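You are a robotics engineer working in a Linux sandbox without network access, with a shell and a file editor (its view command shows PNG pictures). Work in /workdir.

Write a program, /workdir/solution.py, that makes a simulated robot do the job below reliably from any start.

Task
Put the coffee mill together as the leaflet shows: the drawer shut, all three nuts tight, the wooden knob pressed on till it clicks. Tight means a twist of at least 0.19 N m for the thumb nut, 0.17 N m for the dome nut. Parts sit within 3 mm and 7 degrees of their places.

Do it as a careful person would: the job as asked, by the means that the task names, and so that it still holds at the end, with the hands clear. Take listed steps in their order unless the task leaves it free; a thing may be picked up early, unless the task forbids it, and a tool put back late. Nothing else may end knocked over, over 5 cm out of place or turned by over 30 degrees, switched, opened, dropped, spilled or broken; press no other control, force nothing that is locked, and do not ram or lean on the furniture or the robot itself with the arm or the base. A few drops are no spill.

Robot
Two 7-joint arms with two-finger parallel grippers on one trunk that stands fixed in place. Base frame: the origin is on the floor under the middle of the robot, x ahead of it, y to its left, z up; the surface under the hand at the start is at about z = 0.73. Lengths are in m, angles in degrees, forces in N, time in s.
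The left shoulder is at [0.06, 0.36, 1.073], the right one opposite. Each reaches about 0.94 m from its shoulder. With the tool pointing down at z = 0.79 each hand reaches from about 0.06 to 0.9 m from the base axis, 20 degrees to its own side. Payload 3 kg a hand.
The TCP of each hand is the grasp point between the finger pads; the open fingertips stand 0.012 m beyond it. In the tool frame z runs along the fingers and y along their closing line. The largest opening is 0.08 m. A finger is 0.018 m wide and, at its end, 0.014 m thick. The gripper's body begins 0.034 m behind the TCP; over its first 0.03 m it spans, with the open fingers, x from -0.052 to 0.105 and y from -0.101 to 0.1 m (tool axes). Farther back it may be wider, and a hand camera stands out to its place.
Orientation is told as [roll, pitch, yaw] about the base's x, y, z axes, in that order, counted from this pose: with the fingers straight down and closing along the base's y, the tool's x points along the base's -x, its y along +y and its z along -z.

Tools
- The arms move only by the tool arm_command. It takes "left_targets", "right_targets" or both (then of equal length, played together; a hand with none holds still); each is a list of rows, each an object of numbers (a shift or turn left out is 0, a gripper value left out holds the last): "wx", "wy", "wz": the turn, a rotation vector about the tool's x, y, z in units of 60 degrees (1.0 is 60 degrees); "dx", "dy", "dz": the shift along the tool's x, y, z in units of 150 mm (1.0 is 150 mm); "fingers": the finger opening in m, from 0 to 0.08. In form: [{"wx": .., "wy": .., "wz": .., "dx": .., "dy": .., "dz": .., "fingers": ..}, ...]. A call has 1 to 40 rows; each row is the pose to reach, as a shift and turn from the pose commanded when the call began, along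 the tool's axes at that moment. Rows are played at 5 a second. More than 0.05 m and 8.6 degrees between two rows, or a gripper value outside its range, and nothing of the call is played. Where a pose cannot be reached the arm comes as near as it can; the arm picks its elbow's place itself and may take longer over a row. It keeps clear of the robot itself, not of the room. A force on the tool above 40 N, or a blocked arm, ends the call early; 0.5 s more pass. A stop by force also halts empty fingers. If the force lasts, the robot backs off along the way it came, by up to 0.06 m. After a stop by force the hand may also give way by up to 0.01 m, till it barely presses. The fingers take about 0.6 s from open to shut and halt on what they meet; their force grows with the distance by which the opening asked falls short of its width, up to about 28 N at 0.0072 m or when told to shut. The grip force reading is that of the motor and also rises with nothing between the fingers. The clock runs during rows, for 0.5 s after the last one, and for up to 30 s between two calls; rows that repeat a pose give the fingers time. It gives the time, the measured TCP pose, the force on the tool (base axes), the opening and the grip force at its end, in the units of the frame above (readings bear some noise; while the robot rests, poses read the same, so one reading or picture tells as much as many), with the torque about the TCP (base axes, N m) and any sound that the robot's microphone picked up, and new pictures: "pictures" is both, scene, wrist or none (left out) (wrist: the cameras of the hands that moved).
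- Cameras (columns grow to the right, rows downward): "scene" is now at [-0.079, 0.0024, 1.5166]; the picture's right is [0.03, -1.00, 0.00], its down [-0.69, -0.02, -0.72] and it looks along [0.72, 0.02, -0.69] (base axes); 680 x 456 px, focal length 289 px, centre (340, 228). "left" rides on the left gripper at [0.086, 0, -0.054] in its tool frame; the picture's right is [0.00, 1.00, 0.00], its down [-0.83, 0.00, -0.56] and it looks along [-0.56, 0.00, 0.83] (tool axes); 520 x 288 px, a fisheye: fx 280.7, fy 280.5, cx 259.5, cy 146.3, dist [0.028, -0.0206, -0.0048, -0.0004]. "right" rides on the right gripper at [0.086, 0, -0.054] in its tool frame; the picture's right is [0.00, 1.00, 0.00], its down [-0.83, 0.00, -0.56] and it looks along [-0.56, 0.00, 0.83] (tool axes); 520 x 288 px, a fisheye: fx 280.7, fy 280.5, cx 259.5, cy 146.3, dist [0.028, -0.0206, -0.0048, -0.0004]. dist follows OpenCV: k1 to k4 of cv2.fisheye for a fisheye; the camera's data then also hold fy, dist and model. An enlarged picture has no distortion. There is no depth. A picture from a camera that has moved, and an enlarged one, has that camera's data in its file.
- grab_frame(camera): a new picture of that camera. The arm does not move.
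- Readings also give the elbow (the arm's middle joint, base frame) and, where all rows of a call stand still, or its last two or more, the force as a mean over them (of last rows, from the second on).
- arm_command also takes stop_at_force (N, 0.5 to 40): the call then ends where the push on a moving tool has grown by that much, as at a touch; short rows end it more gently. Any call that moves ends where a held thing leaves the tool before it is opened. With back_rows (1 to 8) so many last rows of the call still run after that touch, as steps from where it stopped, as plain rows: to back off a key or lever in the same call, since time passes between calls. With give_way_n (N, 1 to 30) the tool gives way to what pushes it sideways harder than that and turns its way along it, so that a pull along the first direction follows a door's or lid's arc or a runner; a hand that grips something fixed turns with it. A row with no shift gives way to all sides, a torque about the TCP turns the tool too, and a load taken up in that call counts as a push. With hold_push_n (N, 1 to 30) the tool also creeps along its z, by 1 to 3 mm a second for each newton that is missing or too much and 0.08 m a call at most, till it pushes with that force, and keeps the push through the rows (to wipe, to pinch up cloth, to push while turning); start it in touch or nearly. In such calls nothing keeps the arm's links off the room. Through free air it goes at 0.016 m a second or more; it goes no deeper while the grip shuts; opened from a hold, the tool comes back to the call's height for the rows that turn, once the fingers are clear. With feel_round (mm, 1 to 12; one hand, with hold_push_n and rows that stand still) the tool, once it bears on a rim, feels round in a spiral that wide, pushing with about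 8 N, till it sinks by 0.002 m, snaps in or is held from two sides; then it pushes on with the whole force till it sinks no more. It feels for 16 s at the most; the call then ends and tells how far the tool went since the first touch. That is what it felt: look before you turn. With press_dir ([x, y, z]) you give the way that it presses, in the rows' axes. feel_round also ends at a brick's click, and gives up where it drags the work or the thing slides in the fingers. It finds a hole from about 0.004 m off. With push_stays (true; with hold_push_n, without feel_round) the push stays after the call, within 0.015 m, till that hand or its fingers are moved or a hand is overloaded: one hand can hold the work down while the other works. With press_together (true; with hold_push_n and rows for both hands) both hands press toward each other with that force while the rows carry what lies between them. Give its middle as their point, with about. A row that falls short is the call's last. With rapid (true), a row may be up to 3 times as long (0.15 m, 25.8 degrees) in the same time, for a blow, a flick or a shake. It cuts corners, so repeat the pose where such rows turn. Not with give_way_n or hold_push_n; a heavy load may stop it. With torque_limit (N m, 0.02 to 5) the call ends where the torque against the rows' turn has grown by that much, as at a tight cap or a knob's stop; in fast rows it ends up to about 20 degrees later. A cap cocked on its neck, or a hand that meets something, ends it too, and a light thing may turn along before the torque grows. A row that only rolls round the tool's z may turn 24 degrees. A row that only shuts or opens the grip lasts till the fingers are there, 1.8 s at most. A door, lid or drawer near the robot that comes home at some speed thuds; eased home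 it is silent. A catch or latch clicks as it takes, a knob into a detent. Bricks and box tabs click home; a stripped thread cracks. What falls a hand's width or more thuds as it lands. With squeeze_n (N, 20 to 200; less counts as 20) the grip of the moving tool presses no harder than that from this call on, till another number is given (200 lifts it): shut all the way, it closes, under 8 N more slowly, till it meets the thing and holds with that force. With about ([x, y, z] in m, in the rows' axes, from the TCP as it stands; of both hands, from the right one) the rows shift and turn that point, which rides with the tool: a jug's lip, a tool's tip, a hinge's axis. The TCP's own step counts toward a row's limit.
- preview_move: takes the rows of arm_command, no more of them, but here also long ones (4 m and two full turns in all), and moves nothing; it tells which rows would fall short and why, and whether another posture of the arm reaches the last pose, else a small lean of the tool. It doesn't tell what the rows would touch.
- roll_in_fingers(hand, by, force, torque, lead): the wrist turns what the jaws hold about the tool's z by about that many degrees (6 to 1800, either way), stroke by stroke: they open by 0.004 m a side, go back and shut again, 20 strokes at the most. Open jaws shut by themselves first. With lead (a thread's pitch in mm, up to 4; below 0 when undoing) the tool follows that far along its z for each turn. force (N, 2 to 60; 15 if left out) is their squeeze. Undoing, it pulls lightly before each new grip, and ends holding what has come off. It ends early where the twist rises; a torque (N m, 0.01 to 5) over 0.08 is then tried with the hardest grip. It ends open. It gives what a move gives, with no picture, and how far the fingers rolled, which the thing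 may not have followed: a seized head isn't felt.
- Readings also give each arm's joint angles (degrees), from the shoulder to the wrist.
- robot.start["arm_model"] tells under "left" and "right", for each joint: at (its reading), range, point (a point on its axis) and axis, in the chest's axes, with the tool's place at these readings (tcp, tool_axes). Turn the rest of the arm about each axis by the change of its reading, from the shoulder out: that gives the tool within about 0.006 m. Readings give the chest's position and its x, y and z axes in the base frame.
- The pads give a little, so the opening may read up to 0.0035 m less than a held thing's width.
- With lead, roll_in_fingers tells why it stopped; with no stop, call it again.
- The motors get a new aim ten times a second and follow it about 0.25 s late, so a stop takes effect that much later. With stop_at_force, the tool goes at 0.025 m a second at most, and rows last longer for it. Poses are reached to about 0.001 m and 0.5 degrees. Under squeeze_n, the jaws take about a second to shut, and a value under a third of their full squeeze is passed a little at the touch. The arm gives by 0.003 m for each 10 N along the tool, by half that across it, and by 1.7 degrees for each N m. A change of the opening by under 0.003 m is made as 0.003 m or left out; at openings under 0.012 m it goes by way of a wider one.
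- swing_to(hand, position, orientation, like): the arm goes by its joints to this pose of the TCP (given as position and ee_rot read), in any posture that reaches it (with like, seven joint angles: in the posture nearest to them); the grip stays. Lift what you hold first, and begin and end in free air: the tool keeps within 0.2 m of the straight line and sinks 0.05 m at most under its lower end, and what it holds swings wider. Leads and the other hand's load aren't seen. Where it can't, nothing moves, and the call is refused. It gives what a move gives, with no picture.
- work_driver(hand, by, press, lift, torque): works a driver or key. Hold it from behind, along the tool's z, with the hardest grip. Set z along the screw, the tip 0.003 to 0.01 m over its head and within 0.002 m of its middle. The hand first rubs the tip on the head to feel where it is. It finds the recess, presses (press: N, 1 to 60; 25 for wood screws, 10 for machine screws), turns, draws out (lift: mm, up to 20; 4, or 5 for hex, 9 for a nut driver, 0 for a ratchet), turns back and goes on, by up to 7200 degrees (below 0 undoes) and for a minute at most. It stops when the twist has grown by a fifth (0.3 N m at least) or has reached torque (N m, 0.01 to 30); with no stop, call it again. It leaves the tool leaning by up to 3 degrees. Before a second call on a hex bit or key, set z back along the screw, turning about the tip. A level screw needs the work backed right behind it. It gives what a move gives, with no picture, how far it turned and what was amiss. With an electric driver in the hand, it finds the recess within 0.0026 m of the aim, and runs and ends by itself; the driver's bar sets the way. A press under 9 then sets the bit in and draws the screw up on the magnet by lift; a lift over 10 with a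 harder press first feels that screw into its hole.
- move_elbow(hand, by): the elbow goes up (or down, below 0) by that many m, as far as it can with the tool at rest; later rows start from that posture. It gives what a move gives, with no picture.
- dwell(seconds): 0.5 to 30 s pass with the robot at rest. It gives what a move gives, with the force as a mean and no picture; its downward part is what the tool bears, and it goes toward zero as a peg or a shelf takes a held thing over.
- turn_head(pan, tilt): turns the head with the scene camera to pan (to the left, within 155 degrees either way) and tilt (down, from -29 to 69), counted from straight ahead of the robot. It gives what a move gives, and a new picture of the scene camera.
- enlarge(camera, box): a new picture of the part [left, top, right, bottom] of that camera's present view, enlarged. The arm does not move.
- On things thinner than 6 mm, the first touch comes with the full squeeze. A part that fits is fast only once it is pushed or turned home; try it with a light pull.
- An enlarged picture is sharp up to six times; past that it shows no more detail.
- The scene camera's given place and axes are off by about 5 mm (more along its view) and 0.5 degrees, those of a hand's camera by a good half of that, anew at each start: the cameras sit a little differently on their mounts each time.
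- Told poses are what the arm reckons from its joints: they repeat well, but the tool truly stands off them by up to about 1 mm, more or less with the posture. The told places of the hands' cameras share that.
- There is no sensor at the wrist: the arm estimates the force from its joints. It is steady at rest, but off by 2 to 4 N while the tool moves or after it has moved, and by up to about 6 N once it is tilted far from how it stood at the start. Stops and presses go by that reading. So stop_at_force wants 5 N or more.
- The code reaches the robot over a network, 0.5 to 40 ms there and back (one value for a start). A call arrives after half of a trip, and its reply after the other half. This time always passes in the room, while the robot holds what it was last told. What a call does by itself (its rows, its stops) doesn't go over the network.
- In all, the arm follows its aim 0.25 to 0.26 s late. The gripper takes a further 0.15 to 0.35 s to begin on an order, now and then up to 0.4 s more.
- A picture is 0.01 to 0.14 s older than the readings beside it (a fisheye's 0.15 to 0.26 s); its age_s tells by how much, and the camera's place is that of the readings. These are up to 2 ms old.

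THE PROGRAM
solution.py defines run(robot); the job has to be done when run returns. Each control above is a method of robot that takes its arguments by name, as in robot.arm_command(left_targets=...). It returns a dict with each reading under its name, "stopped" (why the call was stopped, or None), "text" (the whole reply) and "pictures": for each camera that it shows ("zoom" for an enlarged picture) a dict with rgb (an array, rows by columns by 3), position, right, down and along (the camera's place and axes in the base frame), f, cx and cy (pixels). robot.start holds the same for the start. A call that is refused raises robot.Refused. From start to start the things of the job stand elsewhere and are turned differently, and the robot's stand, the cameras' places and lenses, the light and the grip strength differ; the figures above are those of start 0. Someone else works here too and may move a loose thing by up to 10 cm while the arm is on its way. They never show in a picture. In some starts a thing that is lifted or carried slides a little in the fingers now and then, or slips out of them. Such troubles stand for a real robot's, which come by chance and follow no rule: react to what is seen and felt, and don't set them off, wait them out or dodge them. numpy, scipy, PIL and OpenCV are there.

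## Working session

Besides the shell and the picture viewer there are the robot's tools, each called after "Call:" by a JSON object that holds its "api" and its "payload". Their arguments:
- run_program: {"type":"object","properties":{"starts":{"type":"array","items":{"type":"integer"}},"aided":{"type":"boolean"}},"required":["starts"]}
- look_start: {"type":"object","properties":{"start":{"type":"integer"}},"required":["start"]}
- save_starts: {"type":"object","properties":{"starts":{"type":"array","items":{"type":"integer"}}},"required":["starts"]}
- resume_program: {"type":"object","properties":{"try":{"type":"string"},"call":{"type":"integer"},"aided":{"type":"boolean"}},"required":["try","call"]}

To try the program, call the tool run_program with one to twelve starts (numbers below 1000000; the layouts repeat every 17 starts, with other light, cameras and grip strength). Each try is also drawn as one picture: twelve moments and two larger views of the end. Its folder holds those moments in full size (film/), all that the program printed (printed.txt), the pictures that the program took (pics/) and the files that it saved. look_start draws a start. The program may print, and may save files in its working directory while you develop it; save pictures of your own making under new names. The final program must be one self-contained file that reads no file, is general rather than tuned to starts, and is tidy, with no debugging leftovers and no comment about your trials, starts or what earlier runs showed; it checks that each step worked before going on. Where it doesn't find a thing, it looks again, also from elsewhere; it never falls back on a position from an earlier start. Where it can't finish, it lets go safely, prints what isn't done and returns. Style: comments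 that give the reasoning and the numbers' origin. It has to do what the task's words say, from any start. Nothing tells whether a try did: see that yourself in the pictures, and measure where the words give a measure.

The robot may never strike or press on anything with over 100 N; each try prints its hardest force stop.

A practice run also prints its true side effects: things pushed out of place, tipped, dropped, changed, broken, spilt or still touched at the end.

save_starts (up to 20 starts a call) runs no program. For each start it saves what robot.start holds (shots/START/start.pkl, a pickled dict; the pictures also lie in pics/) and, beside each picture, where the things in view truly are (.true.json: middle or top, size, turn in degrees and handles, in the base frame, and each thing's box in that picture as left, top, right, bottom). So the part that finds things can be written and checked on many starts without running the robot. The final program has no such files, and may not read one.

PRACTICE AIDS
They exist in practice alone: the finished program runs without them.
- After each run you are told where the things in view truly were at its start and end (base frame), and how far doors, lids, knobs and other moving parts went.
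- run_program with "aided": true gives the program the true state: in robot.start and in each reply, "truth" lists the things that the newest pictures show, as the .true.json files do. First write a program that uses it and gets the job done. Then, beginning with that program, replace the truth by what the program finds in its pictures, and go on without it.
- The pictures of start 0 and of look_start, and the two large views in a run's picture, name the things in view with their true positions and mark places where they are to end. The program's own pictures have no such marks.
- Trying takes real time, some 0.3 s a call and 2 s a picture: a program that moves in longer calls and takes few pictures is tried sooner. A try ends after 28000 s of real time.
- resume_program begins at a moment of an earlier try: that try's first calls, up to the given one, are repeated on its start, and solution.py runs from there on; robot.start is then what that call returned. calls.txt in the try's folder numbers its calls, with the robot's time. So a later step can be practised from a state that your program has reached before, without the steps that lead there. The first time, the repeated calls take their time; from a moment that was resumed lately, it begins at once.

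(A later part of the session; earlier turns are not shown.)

```bash
cd /workdir; cat src/50_hand.py src/60_bench.py
```

```text
# ------------------------------------------------------------------ the hands
# A hand's frame is the tool's turned upside down: at the TCP, x away from the
# camera, y along the closing line, z up the fingers. Upright, it is the base's frame yawed.

TO_TOOL = np.array([-1.0, 1.0, -1.0])
# From shoulder to wrist the arm is 0.719 m long; it moves finely only short of that.
STRETCH, FULL_STRETCH = 0.695, 0.712
WIDE = 0.08  # the jaws' largest opening


class Trouble(Exception):
    """Something did not go as planned."""


class Astray(Trouble):
    """A part is not where it was believed to be."""

    def __init__(self, part):
        super().__init__(f"the {part.name} was not where it should be")
        self.part = part


class Askew(Trouble):
    """A held part will not go in as it is held."""

    def __init__(self, hand):
        super().__init__(f"the {hand.part.name} did not go in as it was held")
        self.hand = hand


def lattice(x0, x1, y0, y1, z0, z1, step=14):
    """Points in a box (mm), near enough to each other that no part fits between them."""
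    spans = (x0, x1), (y0, y1), (z0, z1)
    return grid(*(np.linspace(a, b, int(np.ceil(abs(b - a) / step)) + 1) for a, b in spans)) * MM


# The palm, the box on its front, the camera and the wrist, as the other hand's camera sees them.
HAND_BODY = np.vstack([lattice(-20, 20, -101, 101, 34, 34), lattice(-26, 26, -101, 101, 62, 90, 26),
                       lattice(28, 52, -20, 20, 44, 84, 20), lattice(-108, -70, -14, 14, 42, 84, 21),
                       lattice(-48, 48, -48, 48, 110, 210, 32)])


def hand_points(gap):
    half = gap / 2 / MM
    fingers = [lattice(-10, 10, side * half, side * (half + thick), low, high)
               for side in (1, -1) for thick, low, high in ((14, -12, 8), (26, 20, 34))]
    return np.vstack([HAND_BODY, *fingers])


class Link:
    """The robot, with its latest readings."""

    def __init__(self, robot):
        self.robot, self.readings = robot, robot.start

    def call(self, name, **arguments):
        reply = getattr(self.robot, name)(**arguments)
        if "clock" in reply:
            self.readings = reply
        return reply


def stance(point, yaw, lean=0.0):
    """A hand's pose; lean tips the fingers forward, away from the camera."""
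    return Pose(point, yawed(yaw) @ turn([0, -lean, 0]))


class Hand:
    def __init__(self, link, side):
        self.link, self.side = link, side
        self.outward = 1 if side == "left" else -1
        self.shoulder = np.array([0.06, 0.36 * self.outward, 1.073])
        picture = link.robot.start["pictures"][side]
        self.lens = picture
        self.eye = self.told_eye = self.pose.inverse() @ told_camera(picture)
        self.aim = self.pose  # the pose last commanded, from which rows are counted
        self.part = self.grip = self.held = None  # what it holds, how, and that part's pose in the hand's frame

    def read(self, name):
        return self.link.readings[f"{self.side}_{name}"]

    @property
    def pose(self):
        return Pose(self.read("position"), Rotation.from_euler("xyz", self.read("ee_rot"), degrees=True).as_matrix())

    @property
    def gap(self):
        return self.read("finger_gap")

    @property
    def load(self):
        return self.pose @ self.held

    def bearing(self, pose, above=0.0):
        """The hand's pose that has its load at this pose, or so many mm above it."""
        return (pose @ self.held.inverse()).raised(above * MM)

    def unwound(self, yaw):
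        """The yaw within the full turn whose middle is that of the last joint, 70 degrees inward."""
        middle = -70 * self.outward
        return middle + wrap(yaw - middle)

    def split(self, pose):
        """An orientation as a yaw followed by a tilt."""
        tilt = unit(np.cross(UP, pose.R[:, 2])) * pose.tilt
        return self.unwound(heading((turn(-tilt) @ pose.R)[:, 0])), tilt

    def wrist(self, pose):
        """The middle of the wrist: 207 mm up the tool, and 88 mm off it toward the shoulder (see arm_model)."""
        way = pose.local(self.shoulder) * [1, 1, 0]
        return pose.at(0.207 * UP + 0.088 * unit(way))

    def reaches(self, pose, stretch=STRETCH):
        wrist = self.wrist(pose)
        # The wall at the table's right end stops the forearm if the wrist goes past y = -0.45.
        return (np.linalg.norm(wrist - self.shoulder) < stretch and wrist[1] > -0.45
                and abs(self.split(pose)[0] + 70 * self.outward) <= 150)

    def between(self, start, goal, stride):
        """Poses from start to goal, within a row's limits: 50 mm and 8.6 degrees, or 24 of pure roll."""
        (yaw0, tilt0), (yaw1, tilt1) = self.split(start), self.split(goal)
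        swing = np.hypot(yaw1 - yaw0, np.linalg.norm(tilt1 - tilt0))
        shift = np.linalg.norm(goal.p - start.p)
        rolls = shift < 1e-9 and max(start.tilt, goal.tilt) < 1e-4
        # A stop acts 0.25 s late and the arm gives 3 mm for 10 N: sinking 12 mm a row, a hit stays under 90 N.
        sink = (start.p[2] - goal.p[2]) / (12 * MM)
        count = int(np.ceil(max(shift / stride, sink, swing / (20 if rolls else 7.5)) - 1e-6))
        return [Pose(start.p + s * (goal.p - start.p),
                     turn(tilt0 + s * (tilt1 - tilt0)) @ yawed(yaw0 + s * (yaw1 - yaw0)))
                for s in np.arange(1, count + 1) / count]

    def rows(self, poses, fingers=None):
        back, rows = self.aim.inverse(), []
        for pose in poses:
            step = back @ pose
            values = np.r_[step.p * TO_TOOL / 0.15, turn_vector(step.R) * TO_TOOL / 60]
            rows.append(dict(zip(("dx", "dy", "dz", "wx", "wy", "wz"), map(float, values))))
            if fingers is not None:
                rows[-1]["fingers"] = min(float(fingers), WIDE)
        return rows

    def go(self, *goals, stride=40 * MM, rest=0, fingers=None, **options):
        """Through the goals, then `rest` rows at the last one. Tells whether nothing stopped it."""
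        poses, start = [], self.aim
        for goal in goals:
            poses += self.between(start, goal, stride)
            start = goal
        poses += [start] * rest
        while poses:
            batch, poses = poses[:40], poses[40:]
            reply = self.link.call("arm_command", **{self.side + "_targets": self.rows(batch, fingers)}, **options)
            self.aim = batch[-1]
            # A stop, a pose out of reach and a steady push all leave the aim where the hand is.
            if reply["stopped"] or "hold_push_n" in options or self.miss(self.aim)[0] > 6 * MM:
                self.aim = self.pose
            if self.part and self.gap < 1.5 * MM:  # the jaws have shut on nothing
                raise Astray(self.unload())
            if reply["stopped"]:
                return False
        return True

    def raise_elbow(self):
        """Turns of the wrist walk the elbow sideways bit by bit, and there is a wall on the right."""
        ahead = unit((self.wrist(self.pose) - self.shoulder) * [1, 1, 0])
        if abs(np.cross(ahead, self.read("elbow") - self.shoulder)[2]) > 55 * MM:
            self.link.call("move_elbow", hand=self.side, by=0.2)

    def unload(self):
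        part, self.part = self.part, None
        part.pose, part.held = self.load, False
        return part

    def trim(self, goal, point=(0, 0, 0), within=0.3 * MM):
        """Brings a point of the hand (given in its frame) to where the goal puts it, seen from above.

        The joints stick and then slip past their aim by a few tenths of a mm, so only
        part of the error is taken out at a time.
        """
        for _ in range(5):
            error = self.pose.at(point) - goal.at(point)
            if flat(error) < within:
                break
            self.aim = self.aim.shifted(0.6 * error * [1, 1, 0])
            if not self.go(goal, rest=1):
                break

    def set_fingers(self, gap, rows=5, **options):
        return self.go(rest=rows, fingers=gap, **options)

    def miss(self, goal):
        """How far the hand is from a pose: m and degrees."""
        return (float(np.linalg.norm(goal.p - self.pose.p)),
                float(np.linalg.norm(turn_vector(goal.R @ self.pose.R.T))))

    def fisheye(self, points):
        seen = (self.pose @ self.eye).local(points)
        aside = np.linalg.norm(seen[:, :2], axis=1, keepdims=True)
        angle = np.minimum(np.arctan2(aside, seen[:, 2:]), 1.2)
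        angle = angle * np.polyval([*self.lens["dist"][::-1], 1], angle ** 2)
        lens = self.lens
        return [lens["cx"], lens["cy"]] + [lens["f"], lens["fy"]] * angle * seen[:, :2] / np.maximum(aside, 1e-9)

    def look(self, middle, radius, screens=()):
        """An enlarged view of a ball of space. The hand must have rested: pictures lag by 0.26 s."""
        size = np.array(self.lens["rgb"].shape[1::-1])
        pixel = self.fisheye(np.array([middle]))[0]
        # Past six times (a box of 48 pixels) an enlargement gains nothing.
        half = np.clip(self.lens["f"] * radius / np.linalg.norm(middle - self.pose.at(self.eye.p)), 24, 190)
        pixel = np.clip(pixel, 12, size - 12)
        corners = np.clip([pixel - half, pixel + half], 0, size).round().astype(int)
        picture = self.link.call("enlarge", camera=self.side, box=corners.ravel().tolist())["pictures"]["zoom"]
        # The camera's axes come with more digits than the hand's angles.
        hand = Pose(self.pose.p, told_camera(picture).R @ self.told_eye.R.T)
        own = [(gripper_shape(self.gap), Pose())] + ([(self.part.shape, self.held)] if self.part else [])
        return View(picture, hand @ self.eye, [*screens, *((shape, hand @ pose) for shape, pose in own)])


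# ------------------------------------------------------------------ the bench

TABLE_FRONT = 0.53  # x of its edge
FOUND = 0.4  # merit from which a part counts as seen in a plan
FAR_LEANS = (0, 15, -20, -35, -46)  # for merely moving a part; at -46 the arm reaches farthest


class Hold:
    """A way to take a part: the TCP's place in its frame, its width there and how much wider the jaws open (mm).

    across: the hand's yaws in the part's frame (None if any will do).
    """

    def __init__(self, point, width, spare=16, across=None):
        self.point, self.across = np.array(point) * MM, across
        self.width, self.opening = width * MM, (width + spare) * MM


class Grip:
    """A hand's pose on a hold, in the part's frame."""

    def __init__(self, hand, hold, pose):
        self.hand, self.hold, self.pose = hand, hold, pose


class Part:
    """holds: the first serves to fit it, with the hand at one of the leans; the others only to move it.

    cover: the share of its picture that has its material's hue (upright steel faces mirror the table).
    """

    def __init__(self, name, shape, material, *holds, leans=(0,), cover=0.7):
        self.name, self.shape, self.holds, self.leans = name, shape, holds, leans
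        self.material, self.cover = material, cover
        self.base = self.place = None  # once it is in the mill, its place is counted from the case
        self.held = self.done = False

    @property
    def pose(self):
        return self.base.pose and self.base.pose @ self.place if self.base else self.place

    @pose.setter
    def pose(self, pose):
        self.place = self.base.pose.inverse() @ pose if self.base else pose

    def rest_on(self, base, pose):
        self.base = base
        self.pose = pose

    @property
    def middle(self):
        return self.pose.at(self.shape.middle)

    @property
    def top(self):
        return float(self.pose.at(self.shape.hull)[:, 2].max())


def room(points, things):
    """The least distance from the points to a thing (shape, pose); 0.1 m if it is more."""
    low, high, least = points.min(axis=0), points.max(axis=0), 0.1
    for shape, pose in things:
        middle = pose.at(shape.middle)
        if np.linalg.norm(middle - np.clip(middle, low, high)) < shape.radius + least:
            least = min(least, shape.distance(pose.local(points)))
    return least


def apart(shape, pose, things):
    """The least distance between a shape and the things."""
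    return min([room(pose.at(shape.hull), things)] + [room(at.at(other.hull), [(shape, pose)]) for other, at in things])


def hand_room(hand, poses, points, things):
    """The least room round these points of a hand, and round its forearm, at these poses."""
    wrists = np.array([hand.wrist(pose) for pose in poses])
    forearm = np.vstack([wrists + along * unit(hand.shoulder - wrists) for along in (0, 0.06, 0.12, 0.18)])
    return min(room(np.vstack([pose.at(points) for pose in poses]), things), room(forearm, things) - 0.06)


def find_grips(hand, part, pose, things, fitting=True):
    """The grips that a hand has on a part at this pose, the best first: to fit it, or just to move it."""
    found = []
    for hold in part.holds[:1] if fitting else part.holds:
        radial = heading(pose.p - hand.shoulder)
        yaws = radial + np.arange(0, 360, 15) if hold.across is None else pose.yaw + np.array(hold.across)
        points = hand_points(hold.opening)
        for lean, yaw in grid(part.leans if fitting else FAR_LEANS, yaws):
            grip = stance(pose.at(hold.point), yaw, lean)
            # Leaning, a corner of the fingertip hangs lower than its end did.
            grip = grip.raised(max(0, TABLE + 1.5 * MM - grip.at(hand_points(0))[:, 2].min()))
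            if not hand.reaches(grip) and not fitting:  # the last 6 mm are won with the fingertips
                grip = grip @ Pose(6 * MM * UP * (hold.width > 0.02))
            if hand.reaches(grip, STRETCH if fitting else FULL_STRETCH):
                free = hand_room(hand, [grip, grip.raised(30 * MM)], points, things)
                strain = abs(wrap(yaw + 25 * hand.outward)) * 0.02 + abs(lean) * 0.1 + 8 * (not hand.reaches(grip))
                if free > 5 * MM:
                    found.append((strain - min(free / MM, 15), Grip(hand, hold, pose.inverse() @ grip)))
    return [grip for _, grip in sorted(found, key=lambda row: row[0])]


class Bench:
    """Where the parts are, and the ways between them."""

    def __init__(self):
        # The fingertips end 12 mm under the TCP: 1.5 mm over the table, or 1 mm over a shoulder.
        # The case is taken between its bore and its right side, the drawer by its left wall.
        self.case = Part("case", CASE, WOOD, Hold((0, -44.5, 89), 49, 11, [0]))
        self.drawer = Part("drawer", DRAWER, WOOD, Hold((28, 51.85, 36), 5, across=[0]), leans=(15,))
        self.ring_burr = Part("ring burr", RING_BURR, STEEL, Hold((0, 0, 29.5), 53.7))
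        self.cone_burr = Part("cone burr", CONE_BURR, STEEL, Hold((0, 0, 88), 10), cover=0.08)
        # The spindle comes up 42 mm over the hopper's grip: only a leaning palm lets it pass.
        self.hopper = Part("hopper", HOPPER, WOOD, Hold((0, 0, 50), 30.4, 6, [0, 180]), leans=(-36,))
        self.thumb_nuts = [Part("thumb nut", THUMB_NUT, BRASS, Hold((0, 0, 23), 24)) for _ in STUDS]
        self.bush = Part("brass bush", BUSH, BRASS, Hold((0, 0, 19), 22))
        self.setting_ring = Part("setting ring", SETTING_RING, STEEL, Hold((0, 0, 13.5), 34))
        self.collar = Part("steel collar", COLLAR, STEEL, Hold((0, 0, 13.5), 18))
        self.crank = Part("crank", CRANK, STEEL, Hold((0, -22, 13.5), 17.6, across=[90]), Hold((0, -CRANK_THROW, 25), 7.8))
        self.dome_nut = Part("dome nut", DOME_NUT, STEEL, Hold((0, 0, 19), 24.4))
        self.knob = Part("wooden knob", KNOB, WOOD, Hold((0, 0, 30), 28.2))
        self.parts = [self.case, self.drawer, self.ring_burr, self.cone_burr, self.hopper, *self.thumb_nuts,
                      self.bush, self.setting_ring, self.collar, self.crank, self.dome_nut, self.knob]
        self.site = None  # where the case is to stand

    def standing(self, *skip):
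        return [part for part in self.parts if part.pose and not part.held and part not in skip]

    def things(self, *skip):
        return [(part.shape, part.pose) for part in self.standing(*skip)]

    def identify(self, plans):
        """Gives the parts that have no pose the one that the plans show, the large parts first."""
        missing = [part for part in self.parts if not part.place]
        groups = [[part] for part in missing if not part.shape.round] + [[part for part in missing if part.shape.round]]
        for group in groups:
            sightings = []
            for plan in plans:
                plan.screen(self.things())
                for shape, part in {part.shape: part for part in group}.items():
                    sightings += [(merit, shape, pose, plan) for merit, pose in plan.seek(part)]
                if len(group) == 1 and any(row[0] > 0.75 for row in sightings):
                    break

            def votes(sighting):  # small parts can pass for one another in one view, but not in two
                _, shape, pose, _ = sighting
                same = [row for row in sightings if row[1] is shape and flat(row[2].p - pose.p) < 14 * MM]
                return sighting[0] + shape.round * sum(
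                    max([0] + [row[0] for row in same if row[3] is plan]) for plan in plans if plan is not sighting[3])

            for merit, shape, pose, _ in sorted(sightings, key=lambda row: (-round(votes(row), 3), -row[0])):
                for part in group:
                    if merit > FOUND and part.shape is shape and not part.pose and apart(shape, pose, self.things()) > 0:
                        part.pose = pose

    def confirm(self, plans, reach):
        """Fits the loose parts to the plans anew; those that are no longer there lose their pose."""
        for part in self.standing():
            if not part.base:
                for plan in plans:
                    plan.screen(self.things(part))
                rated = [plan.rate(part, part.pose, reach)
                         for plan in plans if plan.shows(part.shape, part.pose)]
                if rated:
                    merit, pose = max(rated, key=lambda row: row[0])
                    part.pose = pose if merit > FOUND else None

    def free_round(self, hand, poses, gap):
        """The least room round a hand and its load at these poses."""
        points = hand_points(gap)
        if hand.part:
            points = np.vstack([points, hand.held.at(hand.part.shape.hull)])
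        return hand_room(hand, poses, points, self.things())

    def travel(self, hand, goal, rest=0, fingers=None):
        """Up, across and down, no higher than it takes to pass 15 mm clear of everything."""
        gap = max(hand.gap, fingers or 0)

        def clear(poses, level):
            return self.free_round(hand, [pose.raised(level - pose.p[2]) for pose in poses], gap) > 15 * MM

        way = [hand.aim, *hand.between(hand.aim, goal.raised(hand.aim.p[2] - goal.p[2]), 20 * MM)]
        levels = max(hand.aim.p[2], goal.p[2]) + np.arange(0, 0.25, 0.015)
        level = next((level for level in levels if clear(way, level)), levels[-1])
        path = [way[0].raised(level - way[0].p[2]), goal.raised(level - goal.p[2]), goal]
        # A load goes slowly and stays low till it has to rise, so that it comes to no harm if it is dropped.
        for k in range(len(way) - 1 if hand.part else 0, 0, -1):
            path[0] = way[k].raised(level - way[k].p[2])
            while level - 0.015 >= hand.aim.p[2] and clear(way[:k + 1], level - 0.015):
                level -= 0.015
            path[:0] = [way[k - 1].raised(level - way[k].p[2]), way[k].raised(level - way[k].p[2])]
        if path[0].p[2] > hand.aim.p[2] + 0.1 * MM and not hand.go(path[0]):
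            raise Trouble("a hand met something on its way up")
        hand.raise_elbow()
        stride = (20 if hand.part else 40) * MM
        if not hand.go(*path[1:], stride=stride, rest=rest, fingers=fingers) or hand.miss(goal)[0] > 6 * MM:
            raise Trouble("a hand did not get where it was sent")

    def park(self, hand):
        """Takes a hand to its own side; one with a load stays low over the table."""
        home = stance([0.48, 0.33 * hand.outward, 1.0], 0)
        if hand.part:
            home = Pose([0.62, 0.33 * hand.outward, TABLE + 0.1], hand.aim.R)
        if hand.miss(home)[0] > 0.01:
            self.travel(hand, home)

    # The case stands at the limit of both arms' reach, so it is first brought to a site near
    # the table's front edge, square to the robot; the drawer then comes in from over that edge.

    def in_the_way(self, part, site, hands):
        """Whether a part has to be moved before the mill grows at the site."""
        if apart(part.shape, part.pose, [(CASE, site), (DRAWER, site.shifted([-0.19, 0, 0]))]) < 12 * MM:
            return True
        things = self.things(part, self.case, self.drawer)
        now, then = (any(find_grips(hand, part, part.pose, things + mill, False) for hand in hands)
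                     for mill in ([], self.mill_at(site, part)))
        return now and not then

    def mill_at(self, site, part):
        """The bulk of the mill by the time that a part's turn comes."""
        later = self.parts.index(part) > self.parts.index(self.cone_burr)
        return [(CASE, site)] + [(CONE_BURR, site.raised(0.063))] * later

    def choose_site(self, hands):
        """Picks the site that asks for the fewest parts to be moved."""
        costs = []
        for x, y in grid(TABLE_FRONT + np.array([0.1, 0.12, 0.14]), np.arange(-0.04, 0.101, 0.01)):
            site, cost = upright([x, y, TABLE]), 3 * abs(y - 0.03) + 3 * abs(x - 0.65)
            for part in self.standing(self.case, self.drawer):
                if flat(part.middle - site.p) < 0.24:
                    things = self.things(part, self.case, self.drawer) + self.mill_at(site, part)
                    gap = apart(part.shape, part.pose, [(CASE, site)])
                    cost += gap < 12 * MM or not any(find_grips(hand, part, part.pose, things) for hand in hands)
                    cost += 5 * max(0, 0.06 - gap)
            costs.append((cost, site))
        self.site = min(costs, key=lambda row: row[0])[1]

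    def free_spot(self, part, grip, takers):
        """The nearest place where this grip can set a part down, and one of the takers take it to fit it."""
        others = self.things(part)
        mill = [] if self.case.done else self.mill_at(self.site, self.knob)
        things = others + mill
        spots = grid(np.arange(0.57, 0.78, 0.02), np.arange(-0.38, 0.381, 0.02), [TABLE])
        # A long part is set square to the robot, which is how its holds are easiest to reach.
        yaws = part.pose.yaw + np.array([0, 40, -40]) if part.shape.round else [0.0]
        for spot in sorted(spots, key=lambda spot: flat(spot - part.pose.p)):
            for pose in (upright(spot, yaw) for yaw in yaws):
                held = pose @ grip.pose
                if (pose.at(part.shape.hull)[:, 0].min() > TABLE_FRONT + 0.025 and grip.hand.reaches(held)
                        and apart(part.shape, pose, things) > 35 * MM
                        and hand_room(grip.hand, [held, held.raised(0.03)], hand_points(grip.hold.opening), others) > 0.01
                        and any(len(find_grips(hand, part, pose, things)) > 3 * part.shape.round for hand in takers)):
                    return pose
        return None
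```

```bash
cd /workdir; cat src/70_handling.py
```

```text
# ------------------------------------------------------- measuring and taking

LOOK_REST = 4  # rows at rest before a picture: the arm lags by 0.26 s, and so does the camera
SEATED = 1.5 * MM  # half of what the task allows
MOUNT_SPREAD = (3, 3, 4, 0.4, 0.4, 0.4)
# Stations (x, y, z, yaw, lean) from which a hand's camera sees its half of the table: from the front
# and from outside; then from over the middle and from further in, which shows what the mill hides.
SURVEY = (((0.65, 0.2, 1.05, 0, -10), (0.72, 0.26, 1.03, -70, -14)),
          ((0.72, 0.14, 1.05, 60, -14), (0.8, 0.2, 1.06, 0, -34)))


class Handler:
    def __init__(self, robot):
        self.link = Link(robot)
        self.hands = self.left, self.right = Hand(self.link, "left"), Hand(self.link, "right")
        self.bench = Bench()

    def use(self, hand):
        """Gets the other hand out of this one's way."""
        self.bench.park(self.left if hand is self.right else self.right)

    def scan(self, hand, x, y, z, yaw, lean):
        """A plan of the hand's half of the table, from a station given as for the left hand."""
        side = hand.outward
        self.bench.travel(hand, stance([x, y * side, z], yaw * side, lean), rest=LOOK_REST, fingers=WIDE)
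        tiles = [hand.look(np.array([x, y * side, TABLE]), 0.145) for x, y in grid([0.63, 0.85], [0.1, 0.32])]
        middle, half = np.array([TABLE_FRONT + 0.22, 0.2 * side]), np.array([0.22, 0.23])
        return Plan(tiles, middle - half, middle + half)

    def survey(self):
        """Looks over the table with the empty hands, from more sides while a part is missing. Gives the plans."""
        plans = {hand: [] for hand in (self.right, self.left) if not hand.part}
        for stations in SURVEY:
            for hand in plans:
                if stations is not SURVEY[0] or any(part.done for part in self.bench.parts):
                    self.use(hand)
                plans[hand] += [self.scan(hand, *station) for station in stations]
            every = [plan for row in zip(*plans.values()) for plan in row]
            self.bench.confirm(every, 3)
            self.bench.identify(every)
            if all(part.place for part in self.bench.parts):
                break
        return plans

    def sight(self, hand, part, margin=6 * MM, focus=None):
        """A view of a part, or of the ball (middle, radius) of it that matters."""
        middle, radius = focus or (part.middle, part.shape.radius)
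        return hand.look(middle, radius + margin, self.bench.things(part))

    def hover(self, hand, point, least):
        """The lowest level, from `least` up, at which the hand can turn right round over a point."""
        for level in least + np.arange(0, 0.2, 0.005):
            poses = [stance([*point[:2], level], yaw) for yaw in range(0, 360, 20)]
            if self.bench.free_round(hand, poses, hand.gap) > 16 * MM:
                break
        return level

    def both_sides(self, hand, point, least, yaw):
        """Two stations over a point, the second at this yaw. From two sides, height and distance come apart."""
        level, yaw = self.hover(hand, point, least), hand.unwound(yaw)
        other = yaw - 140 * np.sign(yaw + 30 * hand.outward + 0.1)
        other = np.clip(other * -hand.outward, -70, 200) * -hand.outward
        return [stance([*point[:2], level], angle) for angle in (other, yaw)]

    def calibrate(self, hand, part):
        """Finds how the camera sits on its mount, from views of one part from all round, near and far."""
        views = []
        level = self.hover(hand, part.middle, part.top + 25 * MM)
        for yaw, back, aside, up in ((-65, 0, 0, 0), (15, 25, 30, 0), (95, 0, 0, 0), (175, 25, -30, 0), (70, 30, 0, 80)):
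            turned = stance([*part.middle[:2], level + up * MM], -yaw * hand.outward)
            self.bench.travel(hand, turned @ Pose([back * MM, aside * MM, 0]), rest=LOOK_REST)
            views.append(self.sight(hand, part, 12 * MM))
        spread = (8, 8, 0, 0.1, 0.1, 0 if part.shape.round else 3)
        fit = fit_shape(views, part.shape, views[0].settle(part.shape, part.pose, 12), spread, 6, MOUNT_SPREAD)
        if not fit.sure:
            raise Astray(part)
        part.pose, hand.eye = upright(fit.pose.p, fit.pose.yaw), hand.eye @ fit.mount
        return fit.mount

    def measure(self, hand, part, stations, fingers=None, reach=4, rise=0.5, focus=None):
        """Fits a part that stands level to views from these stations; it may be off by reach, and rise in height."""
        views = []
        for station in stations:
            self.bench.travel(hand, station, rest=LOOK_REST, fingers=fingers)
            views.append(self.sight(hand, part, focus=focus))
        spread = (reach, reach, rise, 0, 0, 0 if part.shape in TURNED else reach)
        start = views[0].settle(part.shape, part.pose, 2 * reach)
        fit = max((fit_shape(views, part.shape, pose, spread, within) for pose, within in ((start, 2), (part.pose, reach))),
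                  key=lambda fit: sum(fit.support))
        if not fit.sure:
            raise Astray(part)
        part.pose = fit.pose

    def unmoved(self, hand, part, within):
        """Whether one look from where the hand is shows a part within so many mm of where it was."""
        fit = fit_shape([self.sight(hand, part)], part.shape, part.pose, (2, 2, 1, 0, 0, 0), 2)
        return fit.sure and flat(fit.pose.p - part.pose.p) < within * MM

    def check_load(self, hand):
        """Looks how the held part sits in the fingers. Tells whether that could be made out."""
        part, held = hand.part, hand.held
        shape = part.shape
        view = hand.look(hand.load.at(shape.middle), shape.radius + 8 * MM, self.bench.things())
        view.camera, view.screens = hand.eye, [(other, hand.pose.inverse() @ pose) for other, pose in view.screens]
        spread = (1, 1, 1, 1, 2, 0 if shape in TURNED else 2)
        fits = [fit_shape([view], shape, held, spread, 1.5)]
        # Between flat pads a part can slide in x and z, and swing about the closing line.
        shifts = grid(np.arange(-10, 11), [0], np.arange(-14, 9)) * MM
        starts = []
        for pitch in np.arange(-15, 16, 3 if shape.radius < 30 * MM else 1.5):
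            swung = held.swung([0, pitch, 0], np.zeros(3))
            scores = view.match(shape, swung, shifts, 0.5 * MM)
            starts.append((scores.max(), swung.shifted(shifts[scores.argmax()])))
        for _, start in sorted(starts, key=lambda row: -row[0])[:2]:
            fits.append(fit_shape([view], shape, start, spread, 1.5))
        fit = max(fits, key=lambda fit: fit.support[0] + 0.05 * (fit is fits[0]))
        # One picture is good to about 1 mm along its line of sight; within that the grip knows better.
        if fit.sure and np.linalg.norm(fit.pose.at(shape.hull) - held.at(shape.hull), axis=1).max() > 1.2 * MM:
            hand.held = fit.pose
        return fit.sure

    def take(self, part, grip):
        """Measures a part, grips it and lifts it 15 mm."""
        hand, hold = grip.hand, grip.hold
        self.use(hand)
        goal = part.pose @ grip.pose
        if goal.tilt < 1 and part.shape.round:
            stations = self.both_sides(hand, part.middle, part.top + 30 * MM, goal.yaw)
        else:
            stations = [goal.raised(part.top + 70 * MM - goal.p[2])]
        self.measure(hand, part, stations, hold.opening)
        goal = part.pose @ grip.pose
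        # A last look from just above, in case someone has moved it meanwhile.
        self.bench.travel(hand, goal.raised(part.top + 20 * MM - goal.p[2]), rest=LOOK_REST)
        if not self.unmoved(hand, part, 2):
            raise Astray(part)
        if hand.go(goal, stride=5 * MM, stop_at_force=8):
            hand.trim(goal)
            hand.set_fingers(0.0, 6)
        if abs(hand.gap - hold.width) > 4 * MM:
            hand.set_fingers(hold.opening, 4)
            raise Astray(part)
        held = hand.pose.inverse() @ part.pose
        part.held, hand.part, hand.grip = True, part, grip
        hand.held = held.shifted([0, -held.at(hold.point)[1], 0])  # the jaws draw it to their middle
        hand.go(goal.raised(15 * MM), stride=8 * MM)

    def relay(self, part, takers):
        """Moves a part to a place where one of the takers can take it to fit it."""
        things = self.bench.things(part)
        for hand in sorted(self.hands, key=lambda hand: flat(part.middle - hand.shoulder)):
            for grip in find_grips(hand, part, part.pose, things, fitting=False)[:4]:
                spot = self.bench.free_spot(part, grip, takers)
                if spot:
                    self.take(part, grip)
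                    return self.set_down(hand, spot)
        raise Trouble(f"no hand can get at the {part.name}")

    def fetch(self, part, hands):
        """Takes a part to fit it, with the nearest of these hands that can. Tells which."""
        for hand in hands:
            if hand.part is part:
                return hand
        if not part.pose:
            raise Astray(part)
        for _ in range(3):
            for hand in sorted(hands, key=lambda hand: flat(part.middle - hand.shoulder)):
                for grip in find_grips(hand, part, part.pose, self.bench.things(part)):
                    self.take(part, grip)
                    return hand
            self.relay(part, hands)
        raise Trouble(f"the {part.name} cannot be brought within reach")

    def let_go(self, hand, rise=40 * MM):
        hand.unload()
        hand.set_fingers(hand.grip.hold.opening, 4)
        hand.go(hand.aim.raised(rise), stride=15 * MM, rest=LOOK_REST)

    def lower(self, hand, seat, *entries):
        """Sinks the held part to `seat`, lining it up just before each height (mm) at which it enters something.

        Tells whether it got there.
        """
        for entry in entries:
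            if not hand.go(hand.bearing(seat, entry + 2), stride=5 * MM, stop_at_force=8):
                break
            hand.trim(hand.bearing(seat, entry + 2), hand.held.p)
        # The force reads up to 4 N off once the arm moves, so a first stop may be a false one.
        for force in 6, 9:
            hand.go(hand.bearing(seat, -1.5), stride=3 * MM, stop_at_force=force)
            if hand.load.p[2] - seat.p[2] < SEATED:
                return True
        return False

    def set_down(self, hand, pose):
        part = hand.part
        self.bench.travel(hand, hand.bearing(pose, 20), rest=LOOK_REST)
        self.check_load(hand)
        self.lower(hand, pose)
        self.let_go(hand)
        part.pose = upright([*part.pose.p[:2], TABLE], part.pose.yaw)

    def put_back(self, hand):
        """Sets the held part down on the table, where it was taken if there is still room."""
        part, bench = hand.part, self.bench
        free = apart(part.shape, part.pose, bench.things()) > 10 * MM
        spot = part.pose if free else bench.free_spot(part, hand.grip, [hand])
        if not spot:
            raise Trouble(f"there is no room to set the {part.name} down")
        self.set_down(hand, spot)
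```

```bash
cd /workdir; cat src/80_steps.py
```

```text
# ----------------------------------------------------------- the leaflet's steps
# Heights are in mm over the case's foot, as measured on the parts and on the finished mill.

RING_SEAT, CONE_SEAT, HOPPER_SEAT, NUT_SEAT, STUD_TIP = 69, 63, 85, 90, 101
BUSH_SEAT, SETTING_SEAT, COLLAR_SEAT, CRANK_SEAT, DOME_SEAT = 127, 140, 148, 159, 167.3
SHOULDER, SQUARE_TOP, SPINDLE_TIP = 159, 166.3, 177  # of the spindle
DRAWER_SEAT = (-65, 0, 10)
NUT_OPENING = 31 * MM  # the nuts are 24 mm across
PITCH = 1 * MM
TIGHT = 0.23  # N m: a fifth more than the task asks, and well under the 0.35 that turns the mill on the table


class Job(Handler):
    def seat(self, x, y, z, yaw=0):
        return self.bench.case.pose @ upright(np.array([x, y, z]) * MM, yaw)

    def on_spindle(self, z):
        return self.bench.cone_burr.pose.at(UP * (z - CONE_SEAT) * MM)

    def inspect(self, hand, part, seat, spread=(1, 1, 3, 0, 0, 0)):
        """Looks whether a part that was let go sits at its seat in the mill; if in doubt, from two more sides."""
        part.rest_on(self.bench.case, seat)
        views = [self.sight(hand, part)]
        for again in True, False:
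            fit = fit_shape(views, part.shape, seat, spread, 2.5)
            if fit.sure and np.linalg.norm(fit.pose.p - seat.p) < 2.5 * MM:
                return
            views = []
            for station in self.both_sides(hand, part.middle, part.top + 30 * MM, -30 * hand.outward) * again:
                self.bench.travel(hand, station, rest=LOOK_REST)
                views.append(self.sight(hand, part))
        raise Trouble(f"the {part.name} does not sit in its place")

    def put(self, hand, part, locate, seat, *entries):
        """Fetches a part and lowers it onto `seat()`, which rests on what `locate(hand)` measures.

        The mill is measured with the empty hand, which sees more of it, and again if the part catches.
        """
        self.use(hand)
        locate(hand)
        self.fetch(part, [hand])
        for _ in range(3):
            self.bench.travel(hand, hand.bearing(seat(), entries[0] + 17), rest=LOOK_REST)
            if self.unmoved(hand, self.bench.case, 3):
                if not self.check_load(hand):
                    break
                if self.lower(hand, seat(), *entries):
                    return seat()
                hand.go(rest=2, hold_push_n=6, feel_round=2)
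                hand.go(hand.aim.raised(seat().p[2] - hand.load.p[2] - 1 * MM), stride=3 * MM, stop_at_force=6)
                if hand.load.p[2] - seat().p[2] < SEATED:
                    return seat()
                hand.go(hand.aim.raised((entries[0] + 17) * MM + seat().p[2] - hand.load.p[2]), stride=5 * MM)
            locate(hand)
        raise Askew(hand)

    def facing(self, hand, point, yaw):
        """The pose of the held round part at a point, with the hand at this yaw."""
        return upright(point, yaw + hand.held.yaw)

    def get_ready(self):
        """Finds the parts, and how the two cameras sit on the hands."""
        bench = self.bench
        plans = self.survey()
        for hand, part in (self.left, bench.drawer), (self.right, bench.ring_burr):
            if not part.pose:
                raise Astray(part)
            if hand.eye is hand.told_eye:
                self.use(hand)
                mount = self.calibrate(hand, part)
                for plan in plans[hand]:
                    plan.remount(mount)
        bench.confirm(sum(plans.values(), []), 6)

    def place_case(self):
        bench, case = self.bench, self.bench.case
        for part in case, bench.drawer:
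            if not part.pose:
                raise Astray(part)
        if not self.right.part:
            bench.choose_site(self.hands)
            for part in bench.standing(case, bench.drawer):
                if bench.in_the_way(part, bench.site, self.hands):
                    self.relay(part, self.hands)
            # There is seldom room to put the drawer aside, so the left hand keeps it meanwhile.
            self.fetch(bench.drawer, [self.left])
            grips = find_grips(self.right, case, case.pose, bench.things(case), fitting=False)
            if not grips:
                raise Trouble("the case is out of reach")
            self.take(case, grips[0])
        self.set_down(self.right, bench.site)

    def fit_drawer(self):
        """The drawer has 0.6 mm of play a side, so it goes in with its left corner first."""
        bench, case, drawer = self.bench, self.bench.case, self.bench.drawer
        hand = self.left
        if not drawer.base:
            self.fetch(drawer, [hand])
            self.use(hand)

            def corner(x, y, yaw=0, z=12.5):  # the hand's pose that puts that corner here, 2.5 mm off the floor
                return hand.bearing(self.seat(x, y, z, yaw) @ Pose([-114.1 * MM, -54.35 * MM, 0]))

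            self.measure(hand, case, [corner(54, 54, z=142), corner(4, 54, z=122)])
            bench.travel(hand, corner(-90, 52, -4), rest=LOOK_REST)
            if not self.check_load(hand):
                raise Askew(hand)
            hand.go(corner(-69, 52, -4), stride=8 * MM, rest=1)
            for way in (-60.8, 52, -4), (-60.3, 56.2, -4), (-58, 56, -0.5), (-46, 54.35):
                hand.go(corner(*way), stride=3 * MM, stop_at_force=8)
            # The case slides at 3 N, less than the arm can feel, so the camera tells whether it caught.
            hand.go(rest=LOOK_REST)
            fit = fit_shape([hand.look(self.seat(-65, 0, 50).p, 0.09)], CASE, case.pose, (4, 2, 0.5, 0, 0, 2), 4)
            if not fit.sure or flat(fit.pose.p - case.pose.p) > 5 * MM:
                hand.go(corner(-90, 54.35), stride=8 * MM)
                raise Astray(case)
            hand.go(corner(4, 54.35), stride=5 * MM, stop_at_force=8)
            hand.go(corner(4, 54.35, z=10))
            drawer.rest_on(case, hand.unload().pose)
            hand.set_fingers(hand.grip.hold.opening, 4)
            hand.go(hand.aim @ Pose(0.04 * UP))

        def pusher(x):  # leaning fingertips on the drawer's knob, which stands 24.5 mm before its origin
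            return self.seat(x, 0, 38) @ stance([0, 0, 0], 0, 25)

        hand.go(pusher(-160).raised(0.04), pusher(-160), fingers=0.0, rest=2)
        hand.go(pusher(-102), stride=5 * MM, stop_at_force=8)
        hand.go(pusher(-130), pusher(-130).raised(0.09), rest=LOOK_REST, fingers=WIDE)
        drawer.pose = self.seat(*DRAWER_SEAT)
        self.measure(hand, case, [hand.aim])
        self.inspect(hand, drawer, self.seat(*DRAWER_SEAT), (3, 1, 1, 0, 0, 1))

    def sharpen_eyes(self):
        """The case is larger and plainer than the parts that the cameras were first set by."""
        for hand in self.hands:
            self.use(hand)
            self.calibrate(hand, self.bench.case)

    def fit_burr(self, part, z, *entries):
        hand, case = self.right, self.bench.case

        def locate(hand):
            self.measure(hand, case, self.both_sides(hand, case.pose.p, TABLE + 0.15, 30))

        def seat():
            pose = self.facing(hand, self.seat(0, 0, z).p, 30)
            # The spindle's square lies square to the case, so that the crank can point to the right.
            return pose if part.shape in TURNED else upright(pose.p, pose.yaw + wrap(case.pose.yaw - pose.yaw, 90))

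        place = self.put(hand, part, locate, seat, *entries)
        self.let_go(hand)
        self.inspect(hand, part, place)

    def fit_hopper(self):
        hand, hopper, case = self.left, self.bench.hopper, self.bench.case

        def locate(hand):
            over = self.seat(0, 0, HOPPER_SEAT + 160, 45) @ stance([0, 0, 0], 0, hopper.leans[0])
            self.measure(hand, case, [over @ Pose([0, aside, 0]) for aside in (0.09, -0.09, 0)])

        def seat():
            return min((self.seat(0, 0, HOPPER_SEAT, yaw) for yaw in (45, 225)), key=lambda pose: abs(wrap(hand.bearing(pose).yaw)))

        place = self.put(hand, hopper, locate, seat, SPINDLE_TIP - HOPPER_SEAT, STUD_TIP - HOPPER_SEAT)
        self.let_go(hand, 0.07)
        self.inspect(hand, hopper, place, (2, 2, 2, 0, 0, 2))

    def strokes(self, hand, count):
        """Shuts, turns a quarter clockwise, opens and turns back, so many times: thrice as fast as the arm's own roll."""
        poses = [hand.aim @ upright([0, 0, 0], -angle) for angle in np.linspace(0, 90, 5)]
        rows = hand.rows(poses[:1], 0.0) + hand.rows(poses[1:]) + hand.rows(poses[-1:], NUT_OPENING) + hand.rows(poses[-2::-1])
        if self.link.call("arm_command", **{hand.side + "_targets": rows * count})["stopped"]:
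            hand.aim = hand.pose
            raise Trouble("the hand was stopped while it turned a nut")

    def screw_down(self, hand, nut, seat, yaw):
        """Runs a nut down to the point `seat` and tightens it, with strokes that begin at this yaw."""
        hold, height = nut.holds[0], nut.pose.p[2] - seat[2]
        self.bench.travel(hand, stance(seat + hold.point + (height + 20 * MM) * UP, yaw), fingers=NUT_OPENING)
        for _ in range(30):
            start = stance(seat + hold.point + height * UP, yaw)
            hand.go(start, stride=5 * MM, rest=LOOK_REST, fingers=NUT_OPENING)
            # The camera tells how far the nut still has to go, to about 0.4 mm.
            view, heights = self.sight(hand, nut), np.arange(-1, 10, 0.5)[:, None] * MM * UP
            guess = upright(seat + heights[view.match(nut.shape, upright(seat), heights, 0.4 * MM).argmax()])
            fit = fit_shape([view], nut.shape, guess, (0.2, 0.2, 2, 0, 0, 0), 1)
            if fit.sure:
                height = max(0, fit.pose.p[2] - seat[2])
            count = min(4, int(4 * (height - 0.6 * MM) / PITCH))
            if count > 0 or not fit.sure:
                hand.set_fingers(0.0, 1)
                if abs(hand.gap - hold.width) > 4 * MM:
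                    nut.base = None
                    raise Astray(nut)
            if count > 0:
                hand.go(start.raised(-1 * MM))  # a push of 3 N makes the thread take
                self.strokes(hand, count)
                height -= count * PITCH / 4
            else:
                # Only the arm's own roll feels the twist finely enough. Longer strokes would swing into the mill.
                reply = self.link.call("roll_in_fingers", hand=hand.side, by=80, force=15, torque=TIGHT)
                hand.aim = hand.pose
                if "torque asked for" in (reply["stopped"] or ""):
                    hand.go(stance(start.p, hand.aim.yaw), fingers=NUT_OPENING, rest=2)
                    hand.go(hand.aim.raised(30 * MM), stride=10 * MM, rest=LOOK_REST)
                    return
        raise Trouble(f"the {nut.name} does not come tight")

    def fit_thumb_nut(self, nut, stud, turner):
        """The nuts stand on the left, so the left hand sets both on; only the right one can turn the far one."""
        bench, case = self.bench, self.bench.case
        # The strokes swing the hand 45 degrees either way from facing the spindle, clear of the hopper.
        yaw = case.pose.yaw + heading(-np.array(stud)) + 45

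        def locate(hand):
            tip = self.seat(*stud, STUD_TIP).p
            self.measure(hand, case, self.both_sides(hand, tip, TABLE + 0.15, yaw), reach=3, focus=(tip, 0.04))

        def seat():  # it drops 5 mm over the stud, and the thread takes it the last 6
            return self.facing(self.left, self.seat(*stud, NUT_SEAT + 6).p, yaw)

        if not nut.base:
            nut.rest_on(case, self.put(self.left, nut, locate, seat, STUD_TIP - NUT_SEAT - 6))
            self.let_go(self.left)
        self.use(turner)
        locate(turner)
        self.screw_down(turner, nut, self.seat(*stud, NUT_SEAT).p, yaw)
        self.measure(turner, case, [turner.aim], reach=3)
        self.inspect(turner, nut, self.seat(*stud, NUT_SEAT))

    def find_spindle(self, hand, yaw=30):
        tip = self.on_spindle(SPINDLE_TIP)
        self.measure(hand, self.bench.cone_burr, self.both_sides(hand, tip, tip[2] + 0.03, yaw), reach=2,
                     focus=(tip - 15 * MM * UP, 25 * MM))

    def fit_on_spindle(self, part, z):
        hand = self.right
        place = self.put(hand, part, self.find_spindle, lambda: self.facing(hand, self.on_spindle(z), 30),
                         SPINDLE_TIP - z, SHOULDER - z)
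        self.let_go(hand)
        self.inspect(hand, part, place)

    def fit_crank(self):
        bench, hand = self.bench, self.right

        def seat():
            yaw = bench.case.pose.yaw + wrap(bench.cone_burr.pose.yaw - bench.case.pose.yaw, 90)
            return upright(self.on_spindle(CRANK_SEAT), yaw)

        place = self.put(hand, bench.crank, lambda hand: self.find_spindle(hand, bench.case.pose.yaw + 90), seat,
                         SPINDLE_TIP - CRANK_SEAT, SQUARE_TOP - CRANK_SEAT)
        self.let_go(hand)
        self.inspect(hand, bench.crank, place, (1, 1, 3, 1, 1, 3))

    def find_crank(self, hand):
        crank = self.bench.crank
        self.measure(hand, crank, self.both_sides(hand, crank.middle, crank.top + 30 * MM, crank.pose.yaw + 90), reach=3)

    def on_pin(self, z):
        """A point of the crank's pin, z mm over the crank's underside."""
        return self.bench.crank.pose.at(np.array([0, -CRANK_THROW, z]) * MM)

    def fit_dome_nut(self):
        """The spindle turns freely, so the right hand blocks the crank while the left one turns the nut."""
        bench, nut, left, right = self.bench, self.bench.dome_nut, self.left, self.right
        if not nut.base:
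            place = self.put(right, nut, self.find_spindle, lambda: self.facing(right, self.on_spindle(DOME_SEAT + 6), 30),
                             SPINDLE_TIP - DOME_SEAT - 6)
            nut.rest_on(bench.case, place)
            self.let_go(right)
        self.use(right)
        self.find_crank(right)
        # Leaning far out, the right hand leaves the left one room. Its fingers stand loosely astride the pin.
        fork = stance(self.on_pin(23.5), bench.crank.pose.yaw + 90, 65)
        bench.travel(right, fork @ Pose(0.04 * UP), fingers=0.03)
        if not right.go(fork, stride=5 * MM, stop_at_force=10):
            raise Trouble("the right hand did not get round the crank's pin")
        right.set_fingers(0.011, 3)
        try:
            yaw = bench.crank.pose.yaw - 45
            self.measure(left, nut, [stance(nut.pose.p + 0.05 * UP, yaw - back) for back in (90, 0)], WIDE, reach=2, rise=3)
            seat = np.array([*nut.pose.p[:2], self.on_spindle(DOME_SEAT)[2]])
            self.screw_down(left, nut, seat, yaw)
            nut.pose = upright(seat)
        finally:
            right.set_fingers(0.03, 3)
            right.go(fork @ Pose(0.05 * UP), stride=10 * MM)
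        bench.travel(left, stance(nut.pose.p + [-0.03, 0.2, 0.09], -90))
        self.use(right)
        self.find_crank(right)
        self.inspect(right, nut, upright(self.on_spindle(DOME_SEAT)))

    def fit_knob(self):
        bench, knob, left, right = self.bench, self.bench.knob, self.left, self.right
        yaw = bench.crank.pose.yaw + 90
        self.put(right, knob, self.find_crank, lambda: self.facing(right, self.on_pin(8.3 + 8), yaw), 10)
        # The pin stands 19 mm out over the case's foot, so the left hand keeps the mill from tipping.
        rest = self.seat(0, 58, 85 + 15) @ stance([0, 0, 0], -90, 35)
        bench.travel(left, rest.raised(15 * MM), fingers=0.0)
        left.go(rest.raised(-2 * MM), stride=3 * MM, stop_at_force=8)
        say(left, 'down', rest)
        for force in 4, 8, 12, 16, 20, 24, 28, 30:
            right.go(rest=8, hold_push_n=force)
            say(right, f'press {force} h={(right.load.p[2] - self.on_pin(8.3)[2]) / MM:.2f}')
            if "click" in str(self.link.readings.get("heard")):
                break
        shot(self.link, 'right'); tshort('wooden knob', 'crank', 'mill case', 'cone burr')
        self.let_go(right)
        left.go(rest.raised(60 * MM), stride=10 * MM)
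        self.use(right)
        self.inspect(right, knob, upright(self.on_pin(8.3)))

    def steps(self):
        """(what it does, the part that it finishes, how)"""
        bench = self.bench
        return [("finding the parts", None, self.get_ready),
                ("setting up the case", bench.case, self.place_case),
                ("shutting the drawer in the case", bench.drawer, self.fit_drawer),
                ("checking the cameras", None, self.sharpen_eyes),
                ("fitting the ring burr", bench.ring_burr, lambda: self.fit_burr(bench.ring_burr, RING_SEAT, 17)),
                ("fitting the cone burr", bench.cone_burr, lambda: self.fit_burr(bench.cone_burr, CONE_SEAT, 31, 8)),
                ("fitting the hopper", bench.hopper, self.fit_hopper),
                ("tightening the near thumb nut", bench.thumb_nuts[0], lambda: self.fit_thumb_nut(bench.thumb_nuts[0], STUDS["near"], self.left)),
                ("tightening the far thumb nut", bench.thumb_nuts[1], lambda: self.fit_thumb_nut(bench.thumb_nuts[1], STUDS["far"], self.right)),
                ("fitting the brass bush", bench.bush, lambda: self.fit_on_spindle(bench.bush, BUSH_SEAT)),
                ("fitting the setting ring", bench.setting_ring, lambda: self.fit_on_spindle(bench.setting_ring, SETTING_SEAT)),
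                ("fitting the steel collar", bench.collar, lambda: self.fit_on_spindle(bench.collar, COLLAR_SEAT)),
                ("fitting the crank", bench.crank, self.fit_crank),
                ("tightening the dome nut", bench.dome_nut, self.fit_dome_nut),
                ("pressing the knob on", bench.knob, self.fit_knob)]

    def recover(self, trouble):
        """Lifts the hands clear; looks for a part that has gone astray, and sets one down that is badly held."""
        for hand in self.hands:
            if not hand.part:
                hand.set_fingers(max(hand.gap, NUT_OPENING), 3)
            hand.go(hand.aim.raised(30 * MM), stride=10 * MM)
        if isinstance(trouble, Askew):
            self.put_back(trouble.hand)
        if isinstance(trouble, Astray):
            if not trouble.part.base:
                trouble.part.pose = None
            self.survey()

    def attempt(self, step):
        """Does a step, up to five times over."""
        trouble = None
        for _ in range(5):
            try:
                if trouble:
                    print(f"{trouble}; trying again")
                    self.recover(trouble)
                return step()
            except Trouble as error:
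                trouble = error
        raise trouble
```

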